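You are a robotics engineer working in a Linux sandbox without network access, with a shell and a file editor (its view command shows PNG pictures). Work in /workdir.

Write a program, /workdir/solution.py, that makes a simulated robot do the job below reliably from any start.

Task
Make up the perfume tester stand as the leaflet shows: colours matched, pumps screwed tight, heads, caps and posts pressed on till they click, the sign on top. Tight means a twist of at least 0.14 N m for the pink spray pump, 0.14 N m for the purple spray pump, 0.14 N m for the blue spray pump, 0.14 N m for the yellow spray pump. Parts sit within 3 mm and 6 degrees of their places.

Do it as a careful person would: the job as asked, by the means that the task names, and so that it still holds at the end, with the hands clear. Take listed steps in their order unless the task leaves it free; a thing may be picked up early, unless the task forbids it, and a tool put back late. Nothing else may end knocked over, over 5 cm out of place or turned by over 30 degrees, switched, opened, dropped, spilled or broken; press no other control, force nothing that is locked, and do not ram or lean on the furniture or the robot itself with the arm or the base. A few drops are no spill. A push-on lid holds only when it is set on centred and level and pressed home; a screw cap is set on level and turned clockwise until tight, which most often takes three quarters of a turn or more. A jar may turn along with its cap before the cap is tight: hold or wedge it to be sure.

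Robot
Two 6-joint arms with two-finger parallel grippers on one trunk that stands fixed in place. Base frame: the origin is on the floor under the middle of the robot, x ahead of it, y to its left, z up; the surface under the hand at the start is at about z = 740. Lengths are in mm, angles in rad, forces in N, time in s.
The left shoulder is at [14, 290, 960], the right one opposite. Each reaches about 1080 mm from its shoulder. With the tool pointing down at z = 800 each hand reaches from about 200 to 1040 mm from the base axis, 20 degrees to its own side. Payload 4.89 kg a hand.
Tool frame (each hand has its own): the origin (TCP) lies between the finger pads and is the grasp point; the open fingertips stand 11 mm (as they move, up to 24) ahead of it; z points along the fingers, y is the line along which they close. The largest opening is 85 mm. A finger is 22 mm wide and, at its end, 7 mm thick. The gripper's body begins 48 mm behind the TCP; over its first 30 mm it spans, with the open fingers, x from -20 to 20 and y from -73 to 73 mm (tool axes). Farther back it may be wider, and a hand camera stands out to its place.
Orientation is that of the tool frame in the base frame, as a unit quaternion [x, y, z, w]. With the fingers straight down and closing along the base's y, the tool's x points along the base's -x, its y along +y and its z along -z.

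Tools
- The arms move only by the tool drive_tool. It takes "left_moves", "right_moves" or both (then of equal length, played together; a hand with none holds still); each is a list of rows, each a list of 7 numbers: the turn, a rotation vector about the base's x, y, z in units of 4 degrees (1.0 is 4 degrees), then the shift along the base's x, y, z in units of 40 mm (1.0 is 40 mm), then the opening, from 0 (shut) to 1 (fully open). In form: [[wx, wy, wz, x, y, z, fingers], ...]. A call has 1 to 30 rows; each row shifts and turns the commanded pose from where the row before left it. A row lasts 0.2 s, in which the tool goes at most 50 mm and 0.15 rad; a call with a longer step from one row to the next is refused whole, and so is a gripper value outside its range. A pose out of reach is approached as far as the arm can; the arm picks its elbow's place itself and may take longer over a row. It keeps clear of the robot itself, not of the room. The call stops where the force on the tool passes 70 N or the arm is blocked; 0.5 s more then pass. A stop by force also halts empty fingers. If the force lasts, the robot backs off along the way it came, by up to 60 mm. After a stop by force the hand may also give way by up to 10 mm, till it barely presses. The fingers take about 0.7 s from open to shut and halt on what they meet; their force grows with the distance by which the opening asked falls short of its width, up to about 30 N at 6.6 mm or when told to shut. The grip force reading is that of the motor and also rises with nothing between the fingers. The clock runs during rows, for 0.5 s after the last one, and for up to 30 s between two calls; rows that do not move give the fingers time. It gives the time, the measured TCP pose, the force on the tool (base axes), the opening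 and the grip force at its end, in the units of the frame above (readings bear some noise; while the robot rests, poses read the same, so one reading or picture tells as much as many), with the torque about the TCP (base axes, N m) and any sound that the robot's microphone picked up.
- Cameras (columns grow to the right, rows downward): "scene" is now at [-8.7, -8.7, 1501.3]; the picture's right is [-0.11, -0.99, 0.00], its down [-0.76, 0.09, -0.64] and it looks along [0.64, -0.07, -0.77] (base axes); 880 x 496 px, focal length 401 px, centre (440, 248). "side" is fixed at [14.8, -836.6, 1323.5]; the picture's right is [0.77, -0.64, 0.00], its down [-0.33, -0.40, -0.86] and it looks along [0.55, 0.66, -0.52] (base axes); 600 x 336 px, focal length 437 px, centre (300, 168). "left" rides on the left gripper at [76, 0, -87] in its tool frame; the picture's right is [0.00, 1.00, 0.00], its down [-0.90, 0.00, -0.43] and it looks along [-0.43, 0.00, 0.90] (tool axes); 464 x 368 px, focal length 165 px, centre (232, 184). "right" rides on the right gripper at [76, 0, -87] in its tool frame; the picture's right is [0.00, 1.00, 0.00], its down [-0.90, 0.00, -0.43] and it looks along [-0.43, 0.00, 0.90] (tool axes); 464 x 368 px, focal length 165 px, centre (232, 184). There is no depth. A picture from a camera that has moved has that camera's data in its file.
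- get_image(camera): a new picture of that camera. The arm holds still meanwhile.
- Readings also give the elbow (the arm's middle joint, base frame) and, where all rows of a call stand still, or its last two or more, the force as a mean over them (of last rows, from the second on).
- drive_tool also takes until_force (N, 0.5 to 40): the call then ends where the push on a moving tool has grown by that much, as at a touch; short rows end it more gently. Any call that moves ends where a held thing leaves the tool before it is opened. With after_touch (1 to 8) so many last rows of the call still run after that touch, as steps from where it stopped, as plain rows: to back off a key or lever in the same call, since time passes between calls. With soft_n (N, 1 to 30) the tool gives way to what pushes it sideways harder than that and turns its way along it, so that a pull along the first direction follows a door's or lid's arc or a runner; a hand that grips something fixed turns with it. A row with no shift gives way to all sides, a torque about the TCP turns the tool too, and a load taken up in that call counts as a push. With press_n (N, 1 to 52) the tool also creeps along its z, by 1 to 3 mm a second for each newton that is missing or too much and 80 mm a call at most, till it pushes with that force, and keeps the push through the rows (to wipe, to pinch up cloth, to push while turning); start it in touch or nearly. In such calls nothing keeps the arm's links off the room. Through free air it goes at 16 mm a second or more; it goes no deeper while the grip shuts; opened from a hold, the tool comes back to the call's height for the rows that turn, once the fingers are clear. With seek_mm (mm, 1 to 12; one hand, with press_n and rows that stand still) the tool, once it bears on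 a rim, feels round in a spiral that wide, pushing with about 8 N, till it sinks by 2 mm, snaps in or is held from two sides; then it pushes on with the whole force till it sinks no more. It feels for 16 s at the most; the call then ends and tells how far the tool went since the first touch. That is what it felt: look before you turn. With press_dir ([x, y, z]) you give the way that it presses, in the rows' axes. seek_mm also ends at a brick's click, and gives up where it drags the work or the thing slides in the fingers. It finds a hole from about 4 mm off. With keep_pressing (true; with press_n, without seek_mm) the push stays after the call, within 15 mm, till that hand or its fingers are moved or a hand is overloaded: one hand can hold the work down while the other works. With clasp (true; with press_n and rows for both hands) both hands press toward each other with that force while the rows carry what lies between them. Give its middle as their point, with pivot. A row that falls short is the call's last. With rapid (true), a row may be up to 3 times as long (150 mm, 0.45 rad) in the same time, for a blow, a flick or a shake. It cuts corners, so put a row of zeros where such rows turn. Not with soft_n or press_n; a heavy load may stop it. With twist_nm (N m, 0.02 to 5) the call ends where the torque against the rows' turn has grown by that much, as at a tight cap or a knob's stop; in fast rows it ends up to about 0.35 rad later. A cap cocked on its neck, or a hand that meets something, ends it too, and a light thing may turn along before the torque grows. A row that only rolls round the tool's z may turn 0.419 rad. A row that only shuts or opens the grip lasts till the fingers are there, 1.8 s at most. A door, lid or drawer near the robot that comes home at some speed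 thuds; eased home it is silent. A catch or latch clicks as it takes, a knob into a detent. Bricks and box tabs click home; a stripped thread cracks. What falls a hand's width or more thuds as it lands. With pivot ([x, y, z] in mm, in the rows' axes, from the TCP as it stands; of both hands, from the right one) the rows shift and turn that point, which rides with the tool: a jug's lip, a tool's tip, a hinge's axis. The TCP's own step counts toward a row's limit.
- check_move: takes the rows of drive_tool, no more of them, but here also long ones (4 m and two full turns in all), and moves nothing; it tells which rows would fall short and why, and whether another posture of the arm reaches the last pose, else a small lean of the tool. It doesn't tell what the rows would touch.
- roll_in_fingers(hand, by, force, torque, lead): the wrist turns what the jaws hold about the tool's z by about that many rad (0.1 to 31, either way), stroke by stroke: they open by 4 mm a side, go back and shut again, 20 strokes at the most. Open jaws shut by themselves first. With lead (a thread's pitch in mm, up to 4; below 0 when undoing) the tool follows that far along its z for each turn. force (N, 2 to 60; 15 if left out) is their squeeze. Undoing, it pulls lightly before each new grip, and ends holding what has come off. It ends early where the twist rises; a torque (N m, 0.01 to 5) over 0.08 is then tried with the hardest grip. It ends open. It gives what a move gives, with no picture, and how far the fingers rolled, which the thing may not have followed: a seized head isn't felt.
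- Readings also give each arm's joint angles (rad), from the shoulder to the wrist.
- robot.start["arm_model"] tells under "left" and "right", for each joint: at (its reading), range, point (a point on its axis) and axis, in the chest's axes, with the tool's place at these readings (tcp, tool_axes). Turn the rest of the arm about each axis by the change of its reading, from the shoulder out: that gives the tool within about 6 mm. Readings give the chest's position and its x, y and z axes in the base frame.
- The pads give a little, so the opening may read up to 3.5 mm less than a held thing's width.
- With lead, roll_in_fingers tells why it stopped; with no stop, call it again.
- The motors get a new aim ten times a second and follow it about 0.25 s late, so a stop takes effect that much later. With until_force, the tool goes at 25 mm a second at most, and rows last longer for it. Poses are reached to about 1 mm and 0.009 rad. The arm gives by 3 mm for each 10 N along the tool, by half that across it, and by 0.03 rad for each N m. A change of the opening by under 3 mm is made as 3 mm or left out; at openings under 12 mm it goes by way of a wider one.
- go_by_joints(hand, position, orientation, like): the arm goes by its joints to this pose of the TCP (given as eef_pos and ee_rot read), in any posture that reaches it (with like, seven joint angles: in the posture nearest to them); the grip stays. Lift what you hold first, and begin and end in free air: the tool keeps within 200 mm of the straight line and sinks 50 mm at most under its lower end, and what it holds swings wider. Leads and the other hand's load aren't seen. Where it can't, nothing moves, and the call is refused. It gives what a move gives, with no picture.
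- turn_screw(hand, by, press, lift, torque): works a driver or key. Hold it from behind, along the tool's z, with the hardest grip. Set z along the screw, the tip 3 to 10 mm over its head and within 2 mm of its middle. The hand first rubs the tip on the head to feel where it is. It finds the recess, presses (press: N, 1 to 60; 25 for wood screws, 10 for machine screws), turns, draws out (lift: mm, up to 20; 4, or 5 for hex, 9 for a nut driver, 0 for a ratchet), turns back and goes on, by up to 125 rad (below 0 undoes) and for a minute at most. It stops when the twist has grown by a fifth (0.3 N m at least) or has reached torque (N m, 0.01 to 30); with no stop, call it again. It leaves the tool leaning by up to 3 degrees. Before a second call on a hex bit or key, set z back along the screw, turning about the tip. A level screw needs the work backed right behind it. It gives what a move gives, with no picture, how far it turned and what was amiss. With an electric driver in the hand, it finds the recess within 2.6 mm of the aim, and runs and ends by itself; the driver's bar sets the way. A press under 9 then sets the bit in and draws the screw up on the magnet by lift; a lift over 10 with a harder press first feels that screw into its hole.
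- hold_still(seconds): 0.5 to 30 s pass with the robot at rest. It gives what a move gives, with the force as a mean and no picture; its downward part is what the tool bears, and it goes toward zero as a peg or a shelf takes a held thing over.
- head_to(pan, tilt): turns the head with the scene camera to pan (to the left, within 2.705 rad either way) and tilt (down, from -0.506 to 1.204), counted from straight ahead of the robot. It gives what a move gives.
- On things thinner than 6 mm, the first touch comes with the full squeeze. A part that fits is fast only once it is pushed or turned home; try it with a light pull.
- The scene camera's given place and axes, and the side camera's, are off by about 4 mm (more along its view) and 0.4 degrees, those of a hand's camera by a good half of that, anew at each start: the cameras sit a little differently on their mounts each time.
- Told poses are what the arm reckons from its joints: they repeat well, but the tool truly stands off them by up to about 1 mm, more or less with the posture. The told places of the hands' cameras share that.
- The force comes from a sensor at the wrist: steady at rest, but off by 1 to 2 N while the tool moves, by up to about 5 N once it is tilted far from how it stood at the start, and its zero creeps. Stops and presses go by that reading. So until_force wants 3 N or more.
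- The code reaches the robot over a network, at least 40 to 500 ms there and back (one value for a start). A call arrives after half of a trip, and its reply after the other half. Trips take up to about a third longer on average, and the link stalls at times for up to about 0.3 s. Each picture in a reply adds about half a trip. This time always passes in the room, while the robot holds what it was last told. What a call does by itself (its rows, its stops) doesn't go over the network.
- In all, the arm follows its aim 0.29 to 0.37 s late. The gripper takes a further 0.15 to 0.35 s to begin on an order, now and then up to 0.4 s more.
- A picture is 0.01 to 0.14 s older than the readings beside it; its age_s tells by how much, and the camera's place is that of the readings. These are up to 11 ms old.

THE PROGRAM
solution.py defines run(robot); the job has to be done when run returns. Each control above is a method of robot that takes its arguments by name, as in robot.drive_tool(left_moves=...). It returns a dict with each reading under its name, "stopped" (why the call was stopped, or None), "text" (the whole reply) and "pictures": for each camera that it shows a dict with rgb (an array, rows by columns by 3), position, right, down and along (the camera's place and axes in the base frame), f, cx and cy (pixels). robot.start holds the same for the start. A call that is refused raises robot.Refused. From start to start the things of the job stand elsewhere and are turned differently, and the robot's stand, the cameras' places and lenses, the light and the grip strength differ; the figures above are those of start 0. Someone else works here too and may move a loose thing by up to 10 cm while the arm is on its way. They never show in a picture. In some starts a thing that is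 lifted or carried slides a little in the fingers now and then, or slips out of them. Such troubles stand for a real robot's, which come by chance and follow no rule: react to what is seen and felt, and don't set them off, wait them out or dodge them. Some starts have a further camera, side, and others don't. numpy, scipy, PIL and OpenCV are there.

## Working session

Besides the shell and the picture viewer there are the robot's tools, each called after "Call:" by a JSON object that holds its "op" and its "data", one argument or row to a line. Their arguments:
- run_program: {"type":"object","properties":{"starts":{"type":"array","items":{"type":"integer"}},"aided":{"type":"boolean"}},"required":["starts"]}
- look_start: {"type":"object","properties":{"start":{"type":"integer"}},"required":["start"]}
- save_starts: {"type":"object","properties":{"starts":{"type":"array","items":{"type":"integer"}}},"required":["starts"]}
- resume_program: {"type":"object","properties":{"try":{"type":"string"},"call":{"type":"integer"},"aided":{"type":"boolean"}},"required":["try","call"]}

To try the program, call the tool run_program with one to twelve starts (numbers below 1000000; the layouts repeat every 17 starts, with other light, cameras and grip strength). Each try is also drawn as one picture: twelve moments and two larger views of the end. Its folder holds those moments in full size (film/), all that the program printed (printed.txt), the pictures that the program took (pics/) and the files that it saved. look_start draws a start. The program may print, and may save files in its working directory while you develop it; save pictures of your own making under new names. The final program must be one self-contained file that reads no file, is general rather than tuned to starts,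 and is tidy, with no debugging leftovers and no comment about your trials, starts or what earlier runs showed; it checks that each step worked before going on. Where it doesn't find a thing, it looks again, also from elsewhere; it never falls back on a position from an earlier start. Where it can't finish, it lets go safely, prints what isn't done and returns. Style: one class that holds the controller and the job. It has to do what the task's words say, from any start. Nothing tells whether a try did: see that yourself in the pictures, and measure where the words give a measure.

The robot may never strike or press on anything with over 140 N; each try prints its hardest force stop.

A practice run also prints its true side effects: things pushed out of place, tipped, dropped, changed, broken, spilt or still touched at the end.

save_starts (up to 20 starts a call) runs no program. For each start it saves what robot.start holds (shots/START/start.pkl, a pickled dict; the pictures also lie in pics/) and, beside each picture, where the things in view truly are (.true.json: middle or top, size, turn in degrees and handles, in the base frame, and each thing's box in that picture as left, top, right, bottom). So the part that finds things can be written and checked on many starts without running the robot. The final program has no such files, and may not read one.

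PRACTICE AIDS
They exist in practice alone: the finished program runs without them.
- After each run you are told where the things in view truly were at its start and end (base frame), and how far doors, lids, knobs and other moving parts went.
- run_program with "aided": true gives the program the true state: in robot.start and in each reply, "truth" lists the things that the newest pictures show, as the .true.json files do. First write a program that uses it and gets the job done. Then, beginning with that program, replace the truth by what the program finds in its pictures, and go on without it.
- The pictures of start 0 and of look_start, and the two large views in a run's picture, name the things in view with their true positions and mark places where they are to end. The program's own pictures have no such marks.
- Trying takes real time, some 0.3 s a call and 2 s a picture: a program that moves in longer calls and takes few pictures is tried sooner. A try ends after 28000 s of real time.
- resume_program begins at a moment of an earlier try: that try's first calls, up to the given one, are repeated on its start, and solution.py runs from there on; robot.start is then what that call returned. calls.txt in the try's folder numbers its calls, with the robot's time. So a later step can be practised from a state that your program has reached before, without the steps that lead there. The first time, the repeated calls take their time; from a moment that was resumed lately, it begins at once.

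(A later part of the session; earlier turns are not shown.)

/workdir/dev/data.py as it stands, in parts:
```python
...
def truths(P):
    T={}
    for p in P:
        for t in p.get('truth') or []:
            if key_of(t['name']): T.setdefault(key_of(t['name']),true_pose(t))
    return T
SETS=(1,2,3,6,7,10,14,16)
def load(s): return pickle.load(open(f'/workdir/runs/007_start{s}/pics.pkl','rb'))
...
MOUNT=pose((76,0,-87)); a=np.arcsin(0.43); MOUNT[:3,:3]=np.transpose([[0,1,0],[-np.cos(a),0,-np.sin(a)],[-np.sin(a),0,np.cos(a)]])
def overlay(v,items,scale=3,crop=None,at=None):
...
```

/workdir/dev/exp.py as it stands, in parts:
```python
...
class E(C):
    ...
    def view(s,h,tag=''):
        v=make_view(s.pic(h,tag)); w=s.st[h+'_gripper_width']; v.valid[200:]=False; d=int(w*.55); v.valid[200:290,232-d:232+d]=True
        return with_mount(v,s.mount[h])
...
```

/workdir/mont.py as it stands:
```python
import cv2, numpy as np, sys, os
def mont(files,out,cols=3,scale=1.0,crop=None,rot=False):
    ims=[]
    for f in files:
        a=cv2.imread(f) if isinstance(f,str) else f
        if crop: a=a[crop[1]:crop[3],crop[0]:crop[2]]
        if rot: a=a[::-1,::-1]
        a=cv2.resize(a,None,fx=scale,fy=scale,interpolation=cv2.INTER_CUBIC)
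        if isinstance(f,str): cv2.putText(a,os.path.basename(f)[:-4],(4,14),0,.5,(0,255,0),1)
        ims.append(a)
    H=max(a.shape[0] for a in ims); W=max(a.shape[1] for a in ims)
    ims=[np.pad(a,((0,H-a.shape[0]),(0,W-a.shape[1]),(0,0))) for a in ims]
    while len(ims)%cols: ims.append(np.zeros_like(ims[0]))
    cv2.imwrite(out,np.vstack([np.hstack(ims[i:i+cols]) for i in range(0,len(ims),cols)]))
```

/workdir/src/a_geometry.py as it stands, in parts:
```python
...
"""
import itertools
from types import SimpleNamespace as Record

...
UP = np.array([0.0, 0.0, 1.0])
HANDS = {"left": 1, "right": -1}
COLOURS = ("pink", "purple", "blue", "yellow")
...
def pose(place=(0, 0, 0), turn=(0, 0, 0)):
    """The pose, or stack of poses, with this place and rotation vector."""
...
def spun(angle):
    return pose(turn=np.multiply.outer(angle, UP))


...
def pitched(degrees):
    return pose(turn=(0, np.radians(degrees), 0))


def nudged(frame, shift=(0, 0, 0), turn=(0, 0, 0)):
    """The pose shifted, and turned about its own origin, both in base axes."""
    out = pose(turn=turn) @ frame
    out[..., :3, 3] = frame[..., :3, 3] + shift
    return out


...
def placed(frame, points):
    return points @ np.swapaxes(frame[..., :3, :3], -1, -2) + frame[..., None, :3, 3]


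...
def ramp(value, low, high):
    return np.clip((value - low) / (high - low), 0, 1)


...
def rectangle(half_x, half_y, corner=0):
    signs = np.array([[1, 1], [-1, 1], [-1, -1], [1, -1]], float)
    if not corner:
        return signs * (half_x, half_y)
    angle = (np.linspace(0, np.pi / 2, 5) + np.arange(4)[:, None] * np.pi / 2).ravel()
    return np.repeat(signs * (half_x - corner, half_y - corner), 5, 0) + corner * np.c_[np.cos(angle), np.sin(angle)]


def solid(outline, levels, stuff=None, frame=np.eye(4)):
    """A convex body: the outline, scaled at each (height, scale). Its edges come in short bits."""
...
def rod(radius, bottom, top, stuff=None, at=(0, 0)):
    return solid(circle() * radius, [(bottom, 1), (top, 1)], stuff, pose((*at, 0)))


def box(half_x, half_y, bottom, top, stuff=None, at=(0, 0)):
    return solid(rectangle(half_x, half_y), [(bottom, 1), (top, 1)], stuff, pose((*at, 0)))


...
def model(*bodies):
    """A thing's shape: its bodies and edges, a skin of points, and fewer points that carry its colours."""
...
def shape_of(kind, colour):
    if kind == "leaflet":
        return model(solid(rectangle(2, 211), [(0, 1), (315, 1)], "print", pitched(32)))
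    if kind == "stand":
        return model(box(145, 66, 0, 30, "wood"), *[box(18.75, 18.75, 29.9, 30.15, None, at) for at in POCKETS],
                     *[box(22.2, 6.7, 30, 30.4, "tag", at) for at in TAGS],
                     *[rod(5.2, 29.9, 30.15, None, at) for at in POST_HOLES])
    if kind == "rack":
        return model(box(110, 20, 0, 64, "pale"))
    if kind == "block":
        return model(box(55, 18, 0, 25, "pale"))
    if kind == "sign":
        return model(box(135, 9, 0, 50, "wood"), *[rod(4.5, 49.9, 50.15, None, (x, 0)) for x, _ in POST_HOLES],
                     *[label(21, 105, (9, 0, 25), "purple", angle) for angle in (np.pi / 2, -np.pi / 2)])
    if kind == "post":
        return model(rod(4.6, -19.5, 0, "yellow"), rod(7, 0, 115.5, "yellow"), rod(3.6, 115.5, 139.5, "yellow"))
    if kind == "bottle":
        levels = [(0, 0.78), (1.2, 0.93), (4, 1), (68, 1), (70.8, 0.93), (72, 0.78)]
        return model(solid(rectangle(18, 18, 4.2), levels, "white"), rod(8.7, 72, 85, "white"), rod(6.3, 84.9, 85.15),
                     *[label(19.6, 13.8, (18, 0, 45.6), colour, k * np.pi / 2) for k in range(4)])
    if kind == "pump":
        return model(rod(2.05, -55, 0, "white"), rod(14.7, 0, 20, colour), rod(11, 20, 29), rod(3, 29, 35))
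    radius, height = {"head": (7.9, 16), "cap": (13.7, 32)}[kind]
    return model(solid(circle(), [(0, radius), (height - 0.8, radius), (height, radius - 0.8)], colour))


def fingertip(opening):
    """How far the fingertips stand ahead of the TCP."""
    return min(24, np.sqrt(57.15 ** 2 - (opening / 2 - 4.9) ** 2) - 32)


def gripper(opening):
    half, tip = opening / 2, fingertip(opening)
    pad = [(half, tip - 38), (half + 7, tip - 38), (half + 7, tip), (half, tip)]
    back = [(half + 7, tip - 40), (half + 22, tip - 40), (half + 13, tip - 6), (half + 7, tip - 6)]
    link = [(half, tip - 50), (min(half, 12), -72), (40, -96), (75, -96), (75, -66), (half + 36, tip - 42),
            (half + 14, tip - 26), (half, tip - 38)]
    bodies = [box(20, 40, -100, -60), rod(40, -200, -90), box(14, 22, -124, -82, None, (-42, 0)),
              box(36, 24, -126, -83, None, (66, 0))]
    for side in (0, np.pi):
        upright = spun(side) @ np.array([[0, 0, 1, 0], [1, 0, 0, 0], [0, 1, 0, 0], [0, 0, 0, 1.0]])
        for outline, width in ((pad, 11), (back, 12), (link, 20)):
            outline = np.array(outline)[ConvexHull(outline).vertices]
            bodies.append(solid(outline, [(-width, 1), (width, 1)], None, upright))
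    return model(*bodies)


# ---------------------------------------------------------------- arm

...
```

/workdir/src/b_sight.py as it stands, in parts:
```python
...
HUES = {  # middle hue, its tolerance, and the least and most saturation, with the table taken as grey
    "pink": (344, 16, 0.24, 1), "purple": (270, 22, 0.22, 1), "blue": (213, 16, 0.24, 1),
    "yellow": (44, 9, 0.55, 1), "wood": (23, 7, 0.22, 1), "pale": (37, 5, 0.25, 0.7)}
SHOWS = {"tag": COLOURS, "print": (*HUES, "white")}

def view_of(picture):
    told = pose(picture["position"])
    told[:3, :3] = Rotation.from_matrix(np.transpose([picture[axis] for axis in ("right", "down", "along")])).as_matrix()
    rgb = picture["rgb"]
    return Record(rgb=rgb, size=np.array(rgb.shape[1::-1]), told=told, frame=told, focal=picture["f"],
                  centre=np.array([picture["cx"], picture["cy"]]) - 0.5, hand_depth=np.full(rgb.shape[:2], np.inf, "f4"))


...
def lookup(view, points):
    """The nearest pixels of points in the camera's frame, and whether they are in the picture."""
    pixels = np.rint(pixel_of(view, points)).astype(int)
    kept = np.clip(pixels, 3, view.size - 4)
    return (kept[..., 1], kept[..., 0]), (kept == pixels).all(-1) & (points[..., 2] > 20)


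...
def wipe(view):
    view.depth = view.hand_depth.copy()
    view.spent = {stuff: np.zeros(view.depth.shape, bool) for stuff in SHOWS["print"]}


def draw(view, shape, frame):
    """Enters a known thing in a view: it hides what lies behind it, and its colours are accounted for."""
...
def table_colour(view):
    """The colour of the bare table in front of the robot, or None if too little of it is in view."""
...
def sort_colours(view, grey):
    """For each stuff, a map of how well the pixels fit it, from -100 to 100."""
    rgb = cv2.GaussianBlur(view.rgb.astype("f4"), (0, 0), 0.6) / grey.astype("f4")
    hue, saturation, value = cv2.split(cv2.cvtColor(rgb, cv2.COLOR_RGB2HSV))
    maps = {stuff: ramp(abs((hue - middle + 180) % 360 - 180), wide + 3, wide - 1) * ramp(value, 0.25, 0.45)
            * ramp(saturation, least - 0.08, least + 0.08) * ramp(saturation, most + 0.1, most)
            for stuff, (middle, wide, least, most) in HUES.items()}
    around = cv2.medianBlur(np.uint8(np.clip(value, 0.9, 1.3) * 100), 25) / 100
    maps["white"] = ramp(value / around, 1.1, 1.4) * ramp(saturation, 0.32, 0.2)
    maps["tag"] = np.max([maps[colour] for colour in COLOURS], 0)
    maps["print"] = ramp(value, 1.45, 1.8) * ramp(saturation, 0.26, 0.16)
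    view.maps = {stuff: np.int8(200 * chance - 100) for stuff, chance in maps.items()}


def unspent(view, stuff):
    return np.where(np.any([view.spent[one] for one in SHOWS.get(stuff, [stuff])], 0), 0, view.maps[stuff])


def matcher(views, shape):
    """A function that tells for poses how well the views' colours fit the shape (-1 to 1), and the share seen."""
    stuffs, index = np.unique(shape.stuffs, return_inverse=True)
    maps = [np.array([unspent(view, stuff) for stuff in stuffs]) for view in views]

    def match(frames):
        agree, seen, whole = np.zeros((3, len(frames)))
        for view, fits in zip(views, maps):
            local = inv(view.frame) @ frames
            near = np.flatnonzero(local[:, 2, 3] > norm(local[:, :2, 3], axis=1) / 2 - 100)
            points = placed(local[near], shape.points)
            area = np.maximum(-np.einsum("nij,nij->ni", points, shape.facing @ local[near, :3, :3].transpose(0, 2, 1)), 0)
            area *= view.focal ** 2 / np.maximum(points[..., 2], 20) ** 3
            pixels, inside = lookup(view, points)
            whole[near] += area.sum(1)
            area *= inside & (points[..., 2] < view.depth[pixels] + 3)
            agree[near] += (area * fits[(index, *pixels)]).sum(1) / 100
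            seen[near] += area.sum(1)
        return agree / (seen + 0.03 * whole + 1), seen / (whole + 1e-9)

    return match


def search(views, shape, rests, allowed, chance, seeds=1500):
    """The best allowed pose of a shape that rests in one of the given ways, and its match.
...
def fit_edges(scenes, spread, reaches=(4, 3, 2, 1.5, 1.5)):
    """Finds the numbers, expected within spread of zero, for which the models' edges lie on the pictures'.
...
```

View /workdir/view/a.png

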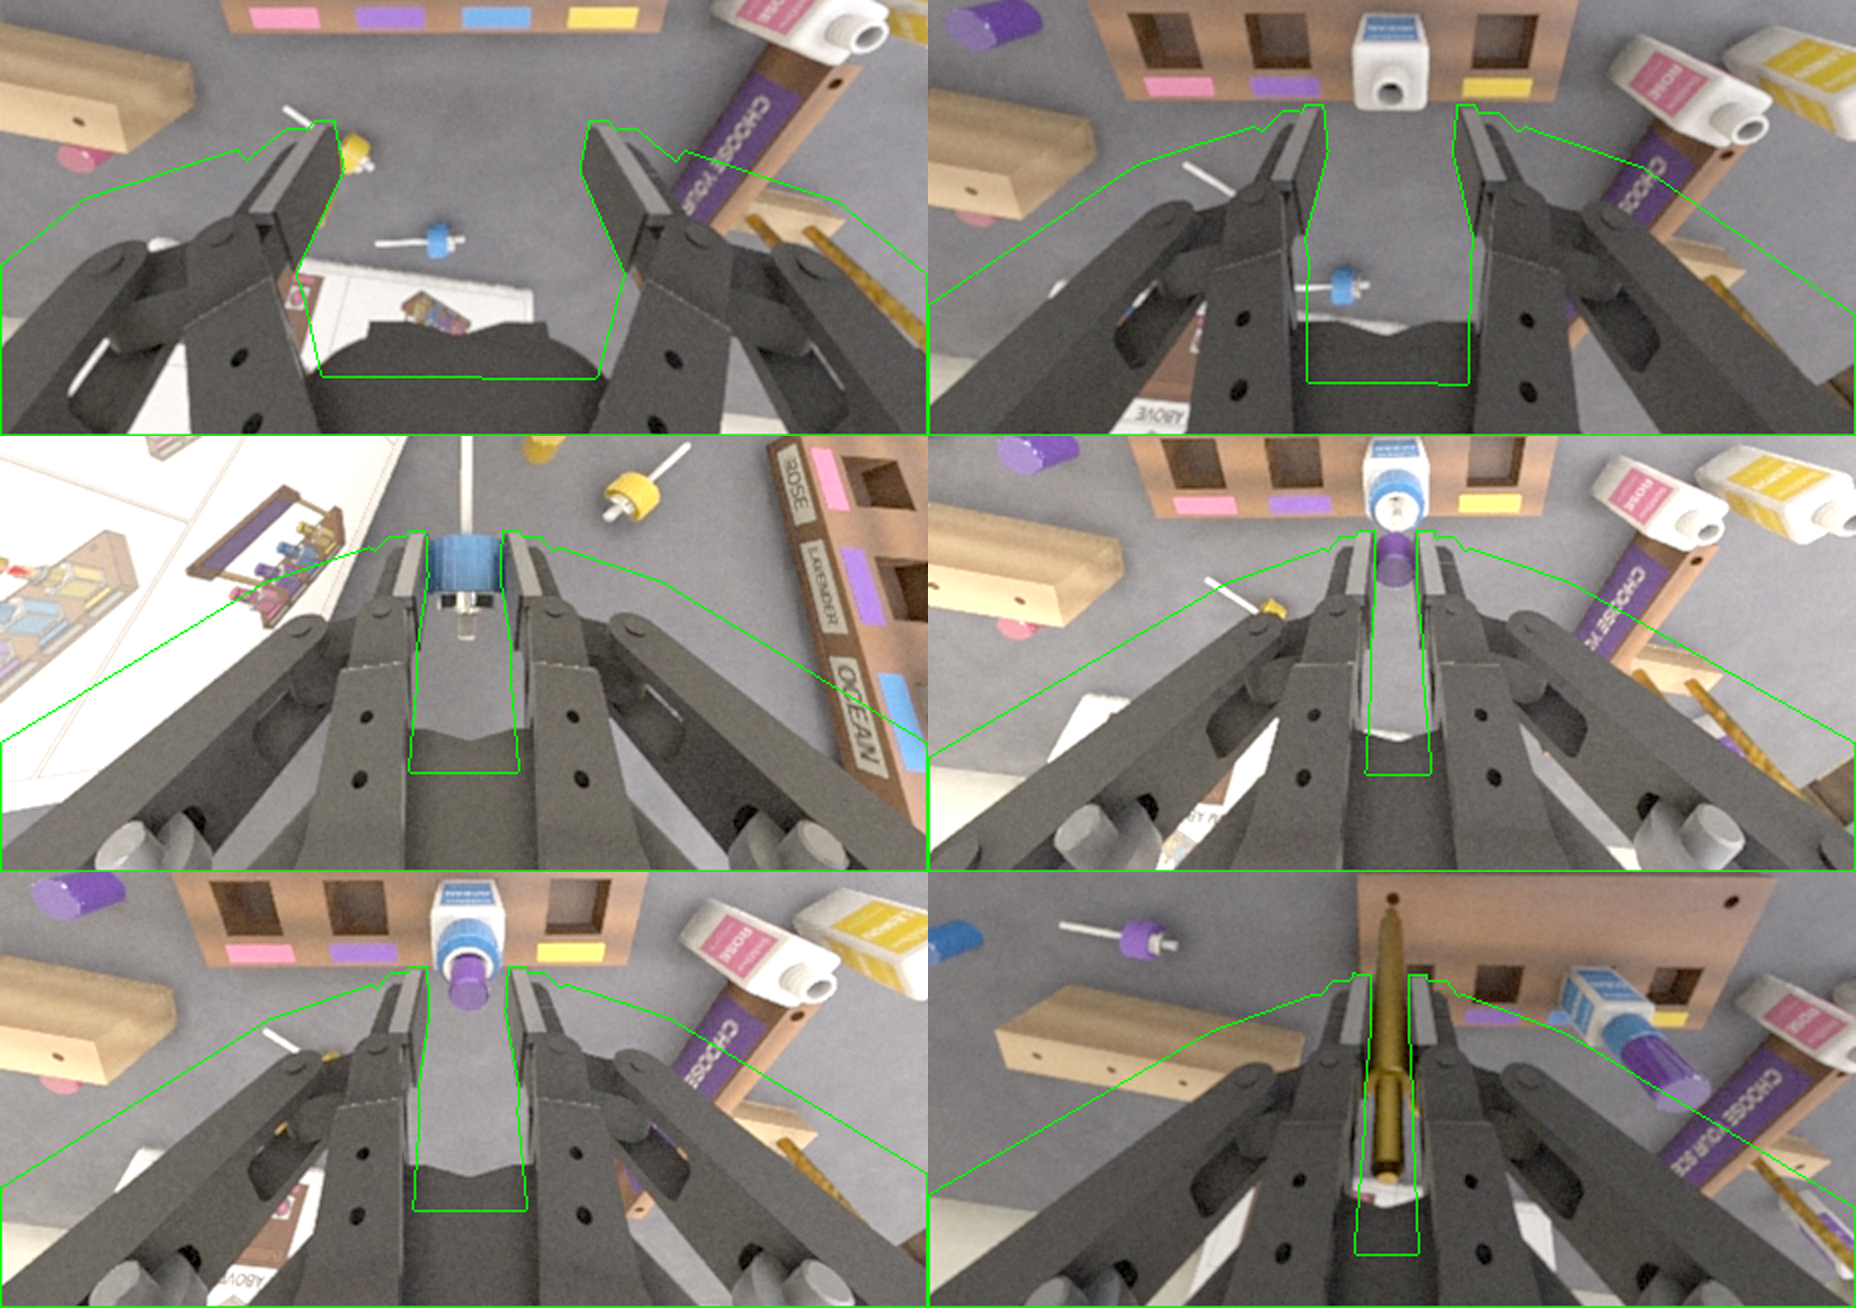

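```bash
cd /workdir/src; python - <<'E'
s=open('a_geometry.py').read()
a=s.index('def gripper(opening):'); b=s.index('# ---------------------------------------------------------------- arm')
s=s[:a]+'''@functools.cache
def gripper(opening):
    """The hand's shape in the tool frame, with a skin that is finest near the fingertips."""
    half, tip = opening / 2, fingertip(opening)
    bodies = [box(31, 40, -100, -62), rod(40, -200, -90), box(14, 22, -124, -82, None, (-42, 0)),
              box(36, 24, -126, -83, None, (66, 0))]
    knee = -60 - half * 0.5
    links = [(11, [(half, tip - 38), (half + 7, tip - 38), (half + 7, tip), (half, tip)]),
             (8, [(half + 7, tip - 42), (half + 19, tip - 42), (half + 13, tip - 8), (half + 7, tip - 4)]),
             (14, [(half + 7, tip - 40), (half + 32, tip - 43), (half + 34, tip - 52), (70, knee), (70, knee - 12), (30, -92)]),
             (20, [(half + 1, tip - 40), (half + 14, tip - 40), (half + 15, tip - 50), (22, -84), (6, -84), (6, -74)])]
    for side, (width, outline) in itertools.product((0, np.pi), links):
        bodies.append(solid(np.array(outline)[ConvexHull(outline).vertices], [(-width, 1), (width, 1)], None,
                            pose(turn=side * UP) @ pose(turn=np.full(3, 2 * np.pi / 27 ** 0.5))))
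    shape = model(*bodies)
    cell = np.where(shape.skin[:, 2:] > -20, 4, 11)
    shape.skin = shape.skin[np.unique(np.c_[shape.skin // cell, cell], axis=0, return_index=True)[1]]
    return shape


'''+s[b:]
s=s.replace('import itertools\n','import functools\nimport itertools\n')
open('a_geometry.py','w').write(s)
s=open('b_sight.py').read()
s=s.replace('''def matcher(views, shape):
    """A function that tells for poses how well the views' colours fit the shape (-1 to 1), and the share seen."""
    stuffs, index = np.unique(shape.stuffs, return_inverse=True)
    maps = [np.array([unspent(view, stuff) for stuff in stuffs]) for view in views]
''','''def matcher(views, shape, drawn=False):
    """A function that tells for poses how well the views' colours fit the shape (-1 to 1), and the share seen."""
    stuffs, index = np.unique(shape.stuffs, return_inverse=True)
    maps = [np.array([view.maps[stuff] if drawn else unspent(view, stuff) for stuff in stuffs]) for view in views]
''')
open('b_sight.py','w').write(s)
E
cat > /tmp/a.py <<'E'
import sys; sys.path.insert(0,'/workdir/dev')
from data import *
print(len(gripper(40).skin), gripper(40).corners.max(0))
def prep(p):
    v=view_of(p); wipe(v)
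    if p['cam']!='scene': draw(v,gripper(85),v.told@inv(MOUNT)); v.hand_depth=v.depth
    wipe(v); sort_colours(v,table_colour(v)); return v
rng=np.random.default_rng(0)
def cal(vs,sh,T,spread=(4,4,6,.01,.01,.01,4,4,2,.02)):
    def scenes(x): 
        F=nudged(T,x[6:9],UP*x[9]); M=pose(x[:3],x[3:6]); return [(v,sh,inv(v.told@M)@F) for v in vs]
    return fit_edges(scenes,np.array(spread),(5,4,3,2,1.5,1.5))
ims=[]
for s in SETS:
    P=load(s); T=truths(P); t=time.time(); V=[prep(p) for p in P]; t1=time.time()-t
    sv=[v for v,p in zip(V,P) if p['tag']!='cal']
    ok=lambda F:(abs(F[:,:2,3]-(700,0))<(420,750)).all(1)
    out=[]
    for k in ('leaflet','stand'):
        t=time.time(); sh=shape_of(k,None); F,m=search(sv,sh,pose([(0,0,740)]),ok,rng); out.append(f'{k} {F[:2,3]} {np.degrees(np.arctan2(F[1,0],F[0,0])):.1f} m={m:.2f} {time.time()-t:.1f}s')
        if k=='leaflet':
            L=F; ims.append(overlay(V[0],[(sh,F)],1)[30:250,250:650])
    print(s,round(t1,1),out,T['stand',None][:2,3])
    for h in HANDS:
        cv=[v for v,p in zip(V,P) if p['tag']=='cal' and p['cam']==h]
        for name,sub in (('all',cv),('0 2 4 5',[cv[i] for i in (0,2,4,5)]),('0 1 3 5',[cv[i] for i in (0,1,3,5)]),('+survey',cv+[v for v,p in zip(V,P) if p['tag']=='survey' and p['cam']==h])):
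            t=time.time(); x,sup=cal(sub,sh,F); print('   ',h,name.ljust(8),x[:3],np.degrees(x[3:6]),F[:3,3]+x[6:9],round(sup,2),round(time.time()-t,1))
mont(ims,'/workdir/view/a.png',4)
E
cd /workdir; python /tmp/a.py
```

```text
1467 [102.    70.    23.12]
1 1.1 ['leaflet [1074.3    44.84] 86.1 m=0.58 1.8s', 'stand [622.8  42.4] -90.1 m=0.77 1.4s'] [621.  43.]
    left all      [ 2.01  0.07 -3.67] [ 0.18 -0.1   0.1 ] [620.48  42.86 739.53] 0.97 0.3
    left 0 2 4 5  [ 1.88  0.25 -3.97] [ 0.19 -0.08  0.11] [620.5   42.83 739.89] 0.97 0.2
    left 0 1 3 5  [ 2.19  0.4  -3.43] [ 0.26 -0.12  0.05] [620.46  42.82 739.4 ] 0.97 0.2
    left +survey  [ 1.7   0.07 -3.53] [ 0.19 -0.   -0.04] [620.47  42.88 739.46] 0.93 0.4
    right all      [1.95 0.86 3.46] [ 0.36 -0.13  0.1 ] [621.28  43.8  739.31] 0.89 0.3
    right 0 2 4 5  [2.12 0.66 3.51] [ 0.35 -0.16  0.01] [621.26  43.89 739.22] 0.88 0.2
    right 0 1 3 5  [1.65 0.8  3.55] [ 0.35 -0.07  0.11] [621.23  43.76 739.25] 0.9 0.2
    right +survey  [2.08 0.52 3.36] [ 0.31 -0.13 -0.05] [621.24  43.86 739.39] 0.85 0.4
2 2.0 ['leaflet [1069.44  -15.66] -171.9 m=0.62 1.9s', 'stand [661.27 -49.94] -90.5 m=0.79 1.3s'] [662. -50.]
    left all      [ 1.28 -1.24 -1.19] [ 0.13 -0.23 -0.09] [660.5  -49.72 739.64] 0.94 0.2
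    left 0 2 4 5  [ 1.43 -1.15 -1.54] [ 0.14 -0.21 -0.24] [660.62 -49.8  740.  ] 0.92 0.2
    left 0 1 3 5  [ 1.14 -1.49 -0.61] [ 0.12 -0.25  0.01] [660.33 -49.69 738.9 ] 0.94 0.2
    left +survey  [-0.49 -2.33 -1.34] [-0.1   0.06 -0.08] [660.27 -49.91 739.54] 0.89 0.4
    right all      [0.89 1.46 2.42] [ 0.04  0.24 -0.56] [660.27 -49.59 740.83] 0.9 0.2
    right 0 2 4 5  [0.88 1.09 2.5 ] [-0.01  0.23 -0.64] [660.19 -49.52 740.67] 0.88 0.2
    right 0 1 3 5  [0.71 1.33 2.64] [ 0.02  0.27 -0.54] [660.22 -49.69 740.62] 0.9 0.2
    right +survey  [0.8  0.38 2.65] [-0.17  0.22 -0.49] [660.19 -49.68 740.37] 0.83 0.4
3 1.3 ['leaflet [1246.39  784.62] -35.3 m=0.73 1.8s', 'stand [661.45 -83.76] -89.5 m=0.72 1.4s'] [661. -83.]
    left all      [1.7  1.27 4.34] [-0.01  0.21  0.07] [660.56 -83.58 738.9 ] 0.95 0.3
    left 0 2 4 5  [2.1  1.07 4.11] [-0.08  0.15  0.08] [660.56 -83.7  739.11] 0.94 0.2
    left 0 1 3 5  [2.04 1.38 4.43] [0.03 0.14 0.02] [660.6  -83.57 738.92] 0.95 0.2
    left +survey  [0.84 1.16 4.21] [-0.05  0.37  0.12] [660.51 -83.64 738.99] 0.92 0.4
    right all      [-0.55 -1.28 -1.7 ] [-0.14 -0.07 -0.12] [660.83 -82.93 739.94] 0.96 0.3
    right 0 2 4 5  [-0.41 -1.22 -1.5 ] [-0.12 -0.1  -0.13] [660.76 -82.92 739.74] 0.95 0.3
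    right 0 1 3 5  [-0.31 -1.23 -1.72] [-0.14 -0.12 -0.09] [660.9  -82.94 740.08] 0.96 0.3
    right +survey  [-0.42 -1.15 -1.58] [-0.11 -0.1  -0.12] [660.81 -82.93 739.88] 0.93 0.5
6 1.4 ['leaflet [1126.61 -235.88] 49.7 m=0.67 1.9s', 'stand [ 705.26 -165.35] -78.7 m=0.82 1.4s'] [ 706. -164.]
    left all      [ 3.51  2.22 -0.01] [ 0.14 -0.06 -0.03] [ 705.47 -163.83  739.65] 0.98 0.2
    left 0 2 4 5  [ 3.72  2.25 -0.09] [ 0.13 -0.12  0.01] [ 705.37 -163.77  739.69] 0.97 0.2
    left 0 1 3 5  [ 3.41  2.22 -0.24] [ 0.13 -0.07  0.03] [ 705.46 -163.95  739.82] 0.97 0.2
    left +survey  [ 3.45  2.17 -0.05] [ 0.13 -0.07  0.03] [ 705.42 -163.83  739.6 ] 0.93 0.4
    right all      [ 0.38  0.78 -0.26] [ 0.11  0.01 -0.07] [ 705.22 -163.37  740.03] 0.97 0.3
    right 0 2 4 5  [0.39 0.64 0.12] [ 0.1  -0.02 -0.13] [ 705.07 -163.27  739.68] 0.97 0.2
    right 0 1 3 5  [ 0.3   0.38 -0.24] [ 0.02  0.02 -0.01] [ 705.28 -163.46  739.98] 0.97 0.2
    right +survey  [ 0.93  0.53 -0.22] [ 0.05 -0.11  0.01] [ 705.29 -163.41  739.94] 0.92 0.6
7 1.1 ['leaflet [1082.52  854.94] -7.9 m=0.78 1.5s', 'stand [537.82 -35.12] -86.1 m=0.69 1.3s'] [538. -38.]
    left all      [-0.06  1.87  1.76] [ 0.18 -0.01  0.36] [538.49 -37.17 739.58] 0.92 0.3
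    left 0 2 4 5  [-0.09  1.22  1.94] [ 0.05 -0.    0.32] [538.49 -37.04 739.32] 0.92 0.2
    left 0 1 3 5  [0.22 1.73 1.68] [ 0.16 -0.07  0.41] [538.56 -37.25 739.68] 0.91 0.2
    left +survey  [-0.54  1.57  1.75] [0.12 0.15 0.06] [538.52 -37.11 739.55] 0.91 0.4
    right all      [-1.27  0.61  2.75] [ 0.01 -0.1  -0.25] [537.85 -37.1  739.63] 0.91 0.3
    right 0 2 4 5  [-0.89  1.14  3.19] [ 0.13 -0.2  -0.19] [537.77 -37.06 739.35] 0.9 0.2
    right 0 1 3 5  [-0.77  0.93  2.33] [ 0.04 -0.18 -0.28] [537.93 -37.07 740.12] 0.91 0.2
    right +survey  [-1.08  0.61  2.71] [ 0.01 -0.09 -0.52] [537.86 -37.06 739.66] 0.89 0.4
10 1.2 ['leaflet [1088.84  769.93] 174.2 m=0.70 1.6s', 'stand [507.92 -43.08] 84.1 m=0.75 1.2s'] [509. -46.]
    left all      [ 1.73  1.4  -0.33] [-0.07 -0.04 -0.09] [508.78 -44.89 738.88] 0.98 0.3
    left 0 2 4 5  [ 1.82  1.65 -0.35] [-0.02 -0.04 -0.1 ] [508.73 -44.95 738.97] 0.98 0.2
    left 0 1 3 5  [ 1.57  1.41 -0.39] [-0.07 -0.05  0.05] [508.81 -44.89 738.97] 0.99 0.2
    left +survey  [ 1.72  1.39 -0.27] [-0.07 -0.02 -0.17] [508.77 -44.9  738.85] 0.95 0.4
    right all      [ 0.36 -2.35  2.44] [-0.07  0.02  0.13] [508.73 -44.68 739.84] 0.93 0.2
    right 0 2 4 5  [ 0.17 -2.19  2.66] [-0.02  0.03  0.22] [508.72 -44.68 739.68] 0.95 0.2
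    right 0 1 3 5  [ 0.28 -2.42  2.35] [-0.1   0.06  0.05] [508.71 -44.71 739.97] 0.93 0.2
    right +survey  [ 0.38 -2.58  2.42] [-0.12  0.03  0.05] [508.73 -44.67 739.8 ] 0.91 0.6
14 1.5 ['leaflet [1204.38  802.21] -3.4 m=0.60 2.1s', 'stand [ 617.65 -103.  ] -4.8 m=0.68 2.0s'] [ 615. -104.]
    left all      [-0.52 -0.16 -2.49] [-0.02 -0.1   0.24] [ 615.14 -104.05  739.45] 0.96 0.3
    left 0 2 4 5  [-0.66 -0.09 -2.62] [-0.05 -0.08  0.35] [ 615.08 -104.15  739.5 ] 0.97 0.2
    left 0 1 3 5  [-0.31 -0.07 -2.57] [ 0.   -0.13  0.18] [ 615.2  -104.03  739.56] 0.96 0.2
    left +survey  [-0.76  0.07 -2.53] [ 0.02 -0.04  0.21] [ 615.18 -104.05  739.52] 0.94 0.4
    right all      [-1.39  2.21  0.39] [ 0.24  0.01 -0.15] [ 615.22 -103.78  739.45] 0.9 0.2
    right 0 2 4 5  [-1.8   2.43 -0.  ] [ 0.24  0.11 -0.23] [ 615.2  -103.79  740.04] 0.92 0.2
    right 0 1 3 5  [-1.51  2.87  1.03] [ 0.4  -0.01  0.02] [ 615.23 -103.89  738.91] 0.9 0.2
    right +survey  [-0.82  2.07  0.44] [ 0.22 -0.09 -0.18] [ 615.2  -103.81  739.33] 0.81 0.6
16 1.8 ['leaflet [1110.39  -80.25] 34.3 m=0.58 1.8s', 'stand [679.22   9.66] 175.4 m=0.75 1.4s'] [678.  11.]
    left all      [ 0.44  0.49 -1.61] [0.29 0.1  0.22] [677.4   11.27 739.48] 0.95 0.3
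    left 0 2 4 5  [ 0.5   0.69 -1.81] [0.32 0.11 0.16] [677.48  11.23 739.69] 0.94 0.2
    left 0 1 3 5  [ 0.16  0.31 -1.27] [0.28 0.13 0.27] [677.32  11.28 739.11] 0.96 0.2
    left +survey  [ 0.86  0.2  -1.62] [0.22 0.02 0.2 ] [677.36  11.21 739.43] 0.93 0.5
    right all      [ 1.83  1.13 -1.84] [-0.17 -0.11  0.31] [677.55   9.48 740.26] 0.94 0.3
    right 0 2 4 5  [ 1.52  1.04 -1.84] [-0.18 -0.05  0.26] [677.51   9.55 740.32] 0.93 0.2
    right 0 1 3 5  [ 1.64  1.27 -1.37] [-0.12 -0.12  0.45] [677.55   9.39 739.74] 0.95 0.2
    right +survey  [ 2.39  0.41 -1.83] [-0.25 -0.17  0.03] [677.43   9.71 740.24] 0.91 0.4
```

```bash
cd /workdir/src; python - <<'E'
s=open('a_geometry.py').read()
s=s.replace('''        return model(solid(rectangle(2, 211), [(0, 1), (315, 1)], "print", pitched(32)))''','''        bare = [box(15, 250, -1.1, -1, "table", (-17, 0)), *[box(60, 20, -1.1, -1, "table", (60, y)) for y in (-233, 233)]]
        return model(solid(rectangle(2, 211), [(0, 1), (315, 1)], "print", pitched(32)), *bare)''')
open('a_geometry.py','w').write(s)
s=open('b_sight.py').read()
s=s.replace('''    maps["print"] =''','''    maps["table"] = ramp(value, 1.7, 1.4) * ramp(saturation, 0.26, 0.16)
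    maps["print"] =''')
s=s.replace('SHOWS = {"tag": COLOURS, "print": (*HUES, "white")}','SHOWS = {"tag": COLOURS, "print": (*HUES, "white", "table")}')
open('b_sight.py','w').write(s)
E
cat > /tmp/a.py <<'E'
import sys; sys.path.insert(0,'/workdir/dev')
from data import *
def prep(p):
    v=view_of(p); wipe(v)
    if p['cam']!='scene': draw(v,gripper(85),v.told@inv(MOUNT)); v.hand_depth=v.depth
    wipe(v); sort_colours(v,table_colour(v)); return v
rng=np.random.default_rng(0)
def cal(vs,sh,T,spread=(4,4,6,.01,.01,.01,4,4,2,.02)):
    def scenes(x): 
        F=nudged(T,x[6:9],UP*x[9]); M=pose(x[:3],x[3:6]); return [(v,sh,inv(v.told@M)@F) for v in vs]
    return fit_edges(scenes,np.array(spread),(5,4,3,2,1.5,1.5))
ims=[]
ok=lambda F:(abs(F[:,:2,3]-(700,0))<(420,750)).all(1)
flat=pose([(0,0,740)])
for s in SETS:
    P=load(s); T=truths(P); V=[prep(p) for p in P]
    sv=[v for v,p in zip(V,P) if p['tag']!='cal']
    sh=shape_of('leaflet',None); L,m=search(V[:1],sh,flat,lambda F:ok(F)&(F[:,0,0]>.8),rng); items=[(sh,L)]; out=[f'leaflet {m:.2f}']
    for v in V: draw(v,sh,L)
    sh=shape_of('stand',None); F,m=search(sv,sh,flat,ok,rng)
    for h in HANDS:
        x,sup=cal([v for v,p in zip(V,P) if p['tag']=='cal' and p['cam']==h],sh,F)
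        for v,p in zip(V,P):
            if p['cam']==h: v.frame=nudged(v.told@pose(x[:3],x[3:6]),-UP*x[8])
    F=nudged(F,x[6:9]*(1,1,0),UP*x[9]); items.append((sh,F)); sv=sv[1:]
    for v in sv:
        wipe(v)
        for a,b in items: draw(v,a,b)
    t=time.time()
    for k,c in [('rack',None),('block',None),('sign',None),('post',None),('post',None)]+[(k,c) for k in('bottle','pump','cap','head') for c in COLOURS]:
        sh=shape_of(k,c); rests={'post':pose([(0,0,765.5)]),'pump':np.array([pose((0,0,754.7))@pitched(90),pose((0,0,804))])}.get(k,flat)
        F,m=search(sv,sh,rests,ok,rng); items.append((sh,F))
        for v in sv: draw(v,sh,F)
        e=f'{norm((F-T[k,c])[:3,3]):.1f}' if (k,c) in T else str(F[:2,3].round())
        out.append(f'{k[:2]}{(c or "")[:2]} {m:.2f} {e}')
    print(s,round(time.time()-t),' | '.join(out))
    wipe(V[0]); ims.append(overlay(V[0],items,1)[30:360,150:780])
mont(ims,'/workdir/view/a.png',3)
E
cd /workdir; python /tmp/a.py
```

```text
1 6 leaflet 0.83 | ra 0.75 [ 711. -265.] | bl 0.68 [713. 386.] | si 0.61 3.5 | po 0.38 [711. 350.] | po 0.31 [712. 410.] | bopi 0.61 0.8 | bopu 0.51 0.9 | bobl 0.41 1.4 | boye 0.44 1.4 | pupi 0.73 1.3 | pupu 0.49 1.5 | publ 0.83 1.6 | puye 0.23 241.7 | capi 0.89 1.0 | capu 0.74 0.9 | cabl 0.85 0.1 | caye 0.35 [ 632. -374.] | hepi 0.86 1.8 | hepu 0.77 1.6 | hebl 0.85 2.2 | heye 0.36 [ 585. -178.]
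2 6 leaflet 0.81 | ra 0.85 [ 759. -367.] | bl 0.67 [758. 281.] | si 0.62 863.5 | po 0.44 [758. 307.] | po 0.32 [759. 250.] | bopi 0.69 2.1 | bopu 0.57 2.1 | bobl 0.52 2.6 | boye 0.40 2.3 | pupi 0.70 15.3 | pupu 0.49 190.2 | publ 0.74 12.9 | puye 0.56 3.4 | capi 0.49 2.1 | capu 0.59 177.2 | cabl 0.84 3.0 | caye 0.57 [ 677. -449.] | hepi 0.85 2.3 | hepu 0.89 3.5 | hebl 0.88 3.3 | heye 0.71 [ 818. -300.]
3 6 leaflet 0.83 | ra 0.89 [ 760. -417.] | bl 0.64 [763. 230.] | si 0.75 872.9 | po 0.49 [760. 259.] | po 0.47 [760. 200.] | bopi 0.61 0.9 | bopu 0.54 1.6 | bobl 0.47 0.5 | boye 0.39 0.9 | pupi 0.80 1.9 | pupu 0.76 1.0 | publ 0.74 1.1 | puye 0.57 1.2 | capi 0.54 3.3 | capu 0.78 1.1 | cabl 0.72 1.0 | caye 0.40 1.2 | hepi 0.85 0.7 | hepu 0.87 0.2 | hebl 0.87 1.4 | heye 0.48 2.1
6 6 leaflet 0.84 | ra 0.90 [ 761. -467.] | bl 0.64 [764. 183.] | si 0.59 2.0 | po 0.51 [761. 210.] | po 0.39 [759. 151.] | bopi 0.62 1.4 | bopu 0.74 1.8 | bobl 0.65 1.7 | boye 0.46 0.4 | pupi 0.42 302.8 | pupu 0.82 0.7 | publ 0.78 0.7 | puye 0.21 125.5 | capi 0.57 309.7 | capu 0.89 1.6 | cabl 0.85 2.1 | caye 0.40 [ 543. -399.] | hepi 0.87 0.6 | hepu 0.93 2.0 | hebl 0.93 0.7 | heye 0.62 [ 902. -323.]
7 6 leaflet 0.83 | ra 0.89 [ 661. -364.] | bl 0.72 [659. 281.] | si 0.55 5.0 | po 0.16 [660. 248.] | po 0.13 [661. 308.] | bopi 0.58 2.2 | bopu 0.33 2.3 | bobl 0.58 1.8 | boye 0.19 3.9 | pupi 0.83 0.6 | pupu 0.85 2.0 | publ 0.66 1.3 | puye 0.42 283.8 | capi 0.75 0.8 | capu 0.84 2.1 | cabl 0.87 1.0 | caye 0.36 [ 742. -274.] | hepi 0.72 1.6 | hepu 0.83 1.8 | hebl 0.83 1.2 | heye 0.53 [ 674. -516.]
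10 6 leaflet 0.85 | ra 0.90 [ 660. -415.] | bl 0.69 [660. 233.] | si 0.56 837.5 | po 0.33 [660. 260.] | po 0.23 [660. 201.] | bopi 0.63 0.2 | bopu 0.61 0.6 | bobl 0.61 1.5 | boye 0.49 1.5 | pupi 0.78 1.8 | pupu 0.60 2.3 | publ 0.82 1.3 | puye 0.73 1.6 | capi 0.83 0.2 | capu 0.64 1.5 | cabl 0.78 1.0 | caye 0.67 2.4 | hepi 0.87 2.0 | hepu 0.91 1.6 | hebl 0.91 1.4 | heye 0.72 [ 569. -655.]
14 6 leaflet 0.85 | ra 0.89 [ 762. -365.] | bl 0.68 [761. 281.] | si 0.68 758.0 | po 0.49 [760. 250.] | po 0.44 [760. 310.] | bopi 0.62 0.5 | bopu 0.63 0.7 | bobl 0.69 0.8 | boye 0.44 1.0 | pupi 0.78 1.5 | pupu 0.71 0.6 | publ 0.80 1.2 | puye 0.62 1.2 | capi 0.70 0.9 | capu 0.83 0.6 | cabl 0.90 1.7 | caye 0.64 [ 881. -393.] | hepi 0.86 1.4 | hepu 0.87 1.5 | hebl 0.93 0.8 | heye 0.78 [ 831. -354.]
16 6 leaflet 0.85 | ra 0.88 [ 811. -317.] | bl 0.67 [813. 332.] | si 0.77 879.7 | po 0.54 [810. 299.] | po 0.42 [811. 360.] | bopi 0.62 1.5 | bopu 0.62 1.4 | bobl 0.67 1.7 | boye 0.46 1.6 | pupi 0.81 1.0 | pupu 0.70 0.7 | publ 0.78 1.2 | puye 0.59 0.6 | capi 0.88 2.1 | capu 0.80 0.7 | cabl 0.77 1.9 | caye 0.63 [ 634. -365.] | hepi 0.85 1.4 | hepu 0.88 0.4 | hebl 0.91 1.0 | heye 0.69 1.4
```

```bash
cd /workdir; cat > /tmp/b.py <<'E'
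import sys; sys.path.insert(0,'/workdir/dev')
from data import *
import collections
RB={1:([711,-265],[711,381]),2:([759,-367],[758,279]),3:([760,-417],[760,230]),6:([761,-467],[760,181]),7:([661,-364],[660,278]),10:([660,-415],[660,230]),14:([762,-365],[760,280]),16:([811,-317],[811,330])}
S={k:shape_of(k,'yellow') for k in 'rack block post cap head pump bottle stand'.split()}
H=collections.defaultdict(lambda:np.zeros((60,50)))
for s in SETS:
    P=load(s); T=truths(P); r,b=RB[s]
    items=[('rack',pose((*r,740))@spun(np.pi/2)),('block',pose((*b,740))@spun(np.pi/2))]+[('post',pose((b[0],b[1]+d,765.5))) for d in(-30,30)]+[(k[0],F) for k,F in T.items() if k[1]=='yellow' or k[0]=='stand']
    for p in P[1:]:
        v=view_of(p); wipe(v); draw(v,gripper(85),v.told@inv(MOUNT)); v.hand_depth=v.depth; wipe(v); g=table_colour(v)
        hsv=cv2.cvtColor(cv2.GaussianBlur(v.rgb.astype('f4'),(0,0),.6)/g.astype('f4'),cv2.COLOR_RGB2HSV)
        for k,F in items: draw(v,S[k],F)
        for k,F in items:
            C=inv(v.frame)@F; pts=placed(C,S[k].points); px,ins=lookup(v,pts); m=ins&((pts*(S[k].facing@C[:3,:3].T)).sum(1)<-.4*norm(pts,axis=1)*norm(S[k].facing,axis=1))&(pts[:,2]<v.depth[px]+3)&(pts[:,2]<350)&np.isin(S[k].stuffs,['yellow','pale','wood'])
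            x=hsv[px][m]; H[k]+=np.histogram2d(x[:,0],x[:,1],(np.arange(10,71),np.linspace(0,1,51)))[0]
ims=[]
for k,h in H.items():
    a=cv2.applyColorMap(np.uint8((h/h.max())**.5*255),cv2.COLORMAP_INFERNO); a=cv2.resize(a,None,fx=6,fy=6,interpolation=cv2.INTER_NEAREST)
    for y in (30,40,50): cv2.line(a,(0,(y-10)*6),(300,(y-10)*6),(0,160,0),1); cv2.putText(a,str(y),(2,(y-10)*6),0,.4,(0,255,0))
    for x in (.2,.4,.6,.8): cv2.line(a,(int(x*300),0),(int(x*300),360),(0,160,0),1)
    cv2.putText(a,k,(4,14),0,.5,(255,255,255),1); ims.append(a[:300])
P=load(2); ims+= [cv2.resize(P[i]['rgb'][y:y+100,x:x+100,::-1],None,fx=3,fy=3) for i,x,y in ((6,130,90),(6,60,90))]
mont(ims,'/workdir/view/a.png',5)
print([t for t in P[0]['truth'] if 'pump' in t['name']])
E
python /tmp/b.py
```

```text
[{'name': 'pink spray pump', 'centre': [555.0, -52.0, 754.0], 'size': [29.0, 29.0, 90.0], 'yaw': -10.0, 'tilt': 90, 'foot_top_z': [736.0, 772.0]}, {'name': 'purple spray pump', 'centre': [783.0, -225.0, 755.0], 'size': [29.0, 29.0, 90.0], 'yaw': -45.0, 'tilt': 90, 'foot_top_z': [740.0, 769.0]}, {'name': 'blue spray pump', 'centre': [539.0, 18.0, 754.0], 'size': [29.0, 29.0, 90.0], 'yaw': 160.0, 'tilt': 90, 'foot_top_z': [736.0, 772.0]}, {'name': 'yellow spray pump', 'centre': [676.0, -271.0, 755.0], 'size': [29.0, 29.0, 90.0], 'yaw': -62.0, 'tilt': 90, 'foot_top_z': [740.0, 769.0]}]
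```

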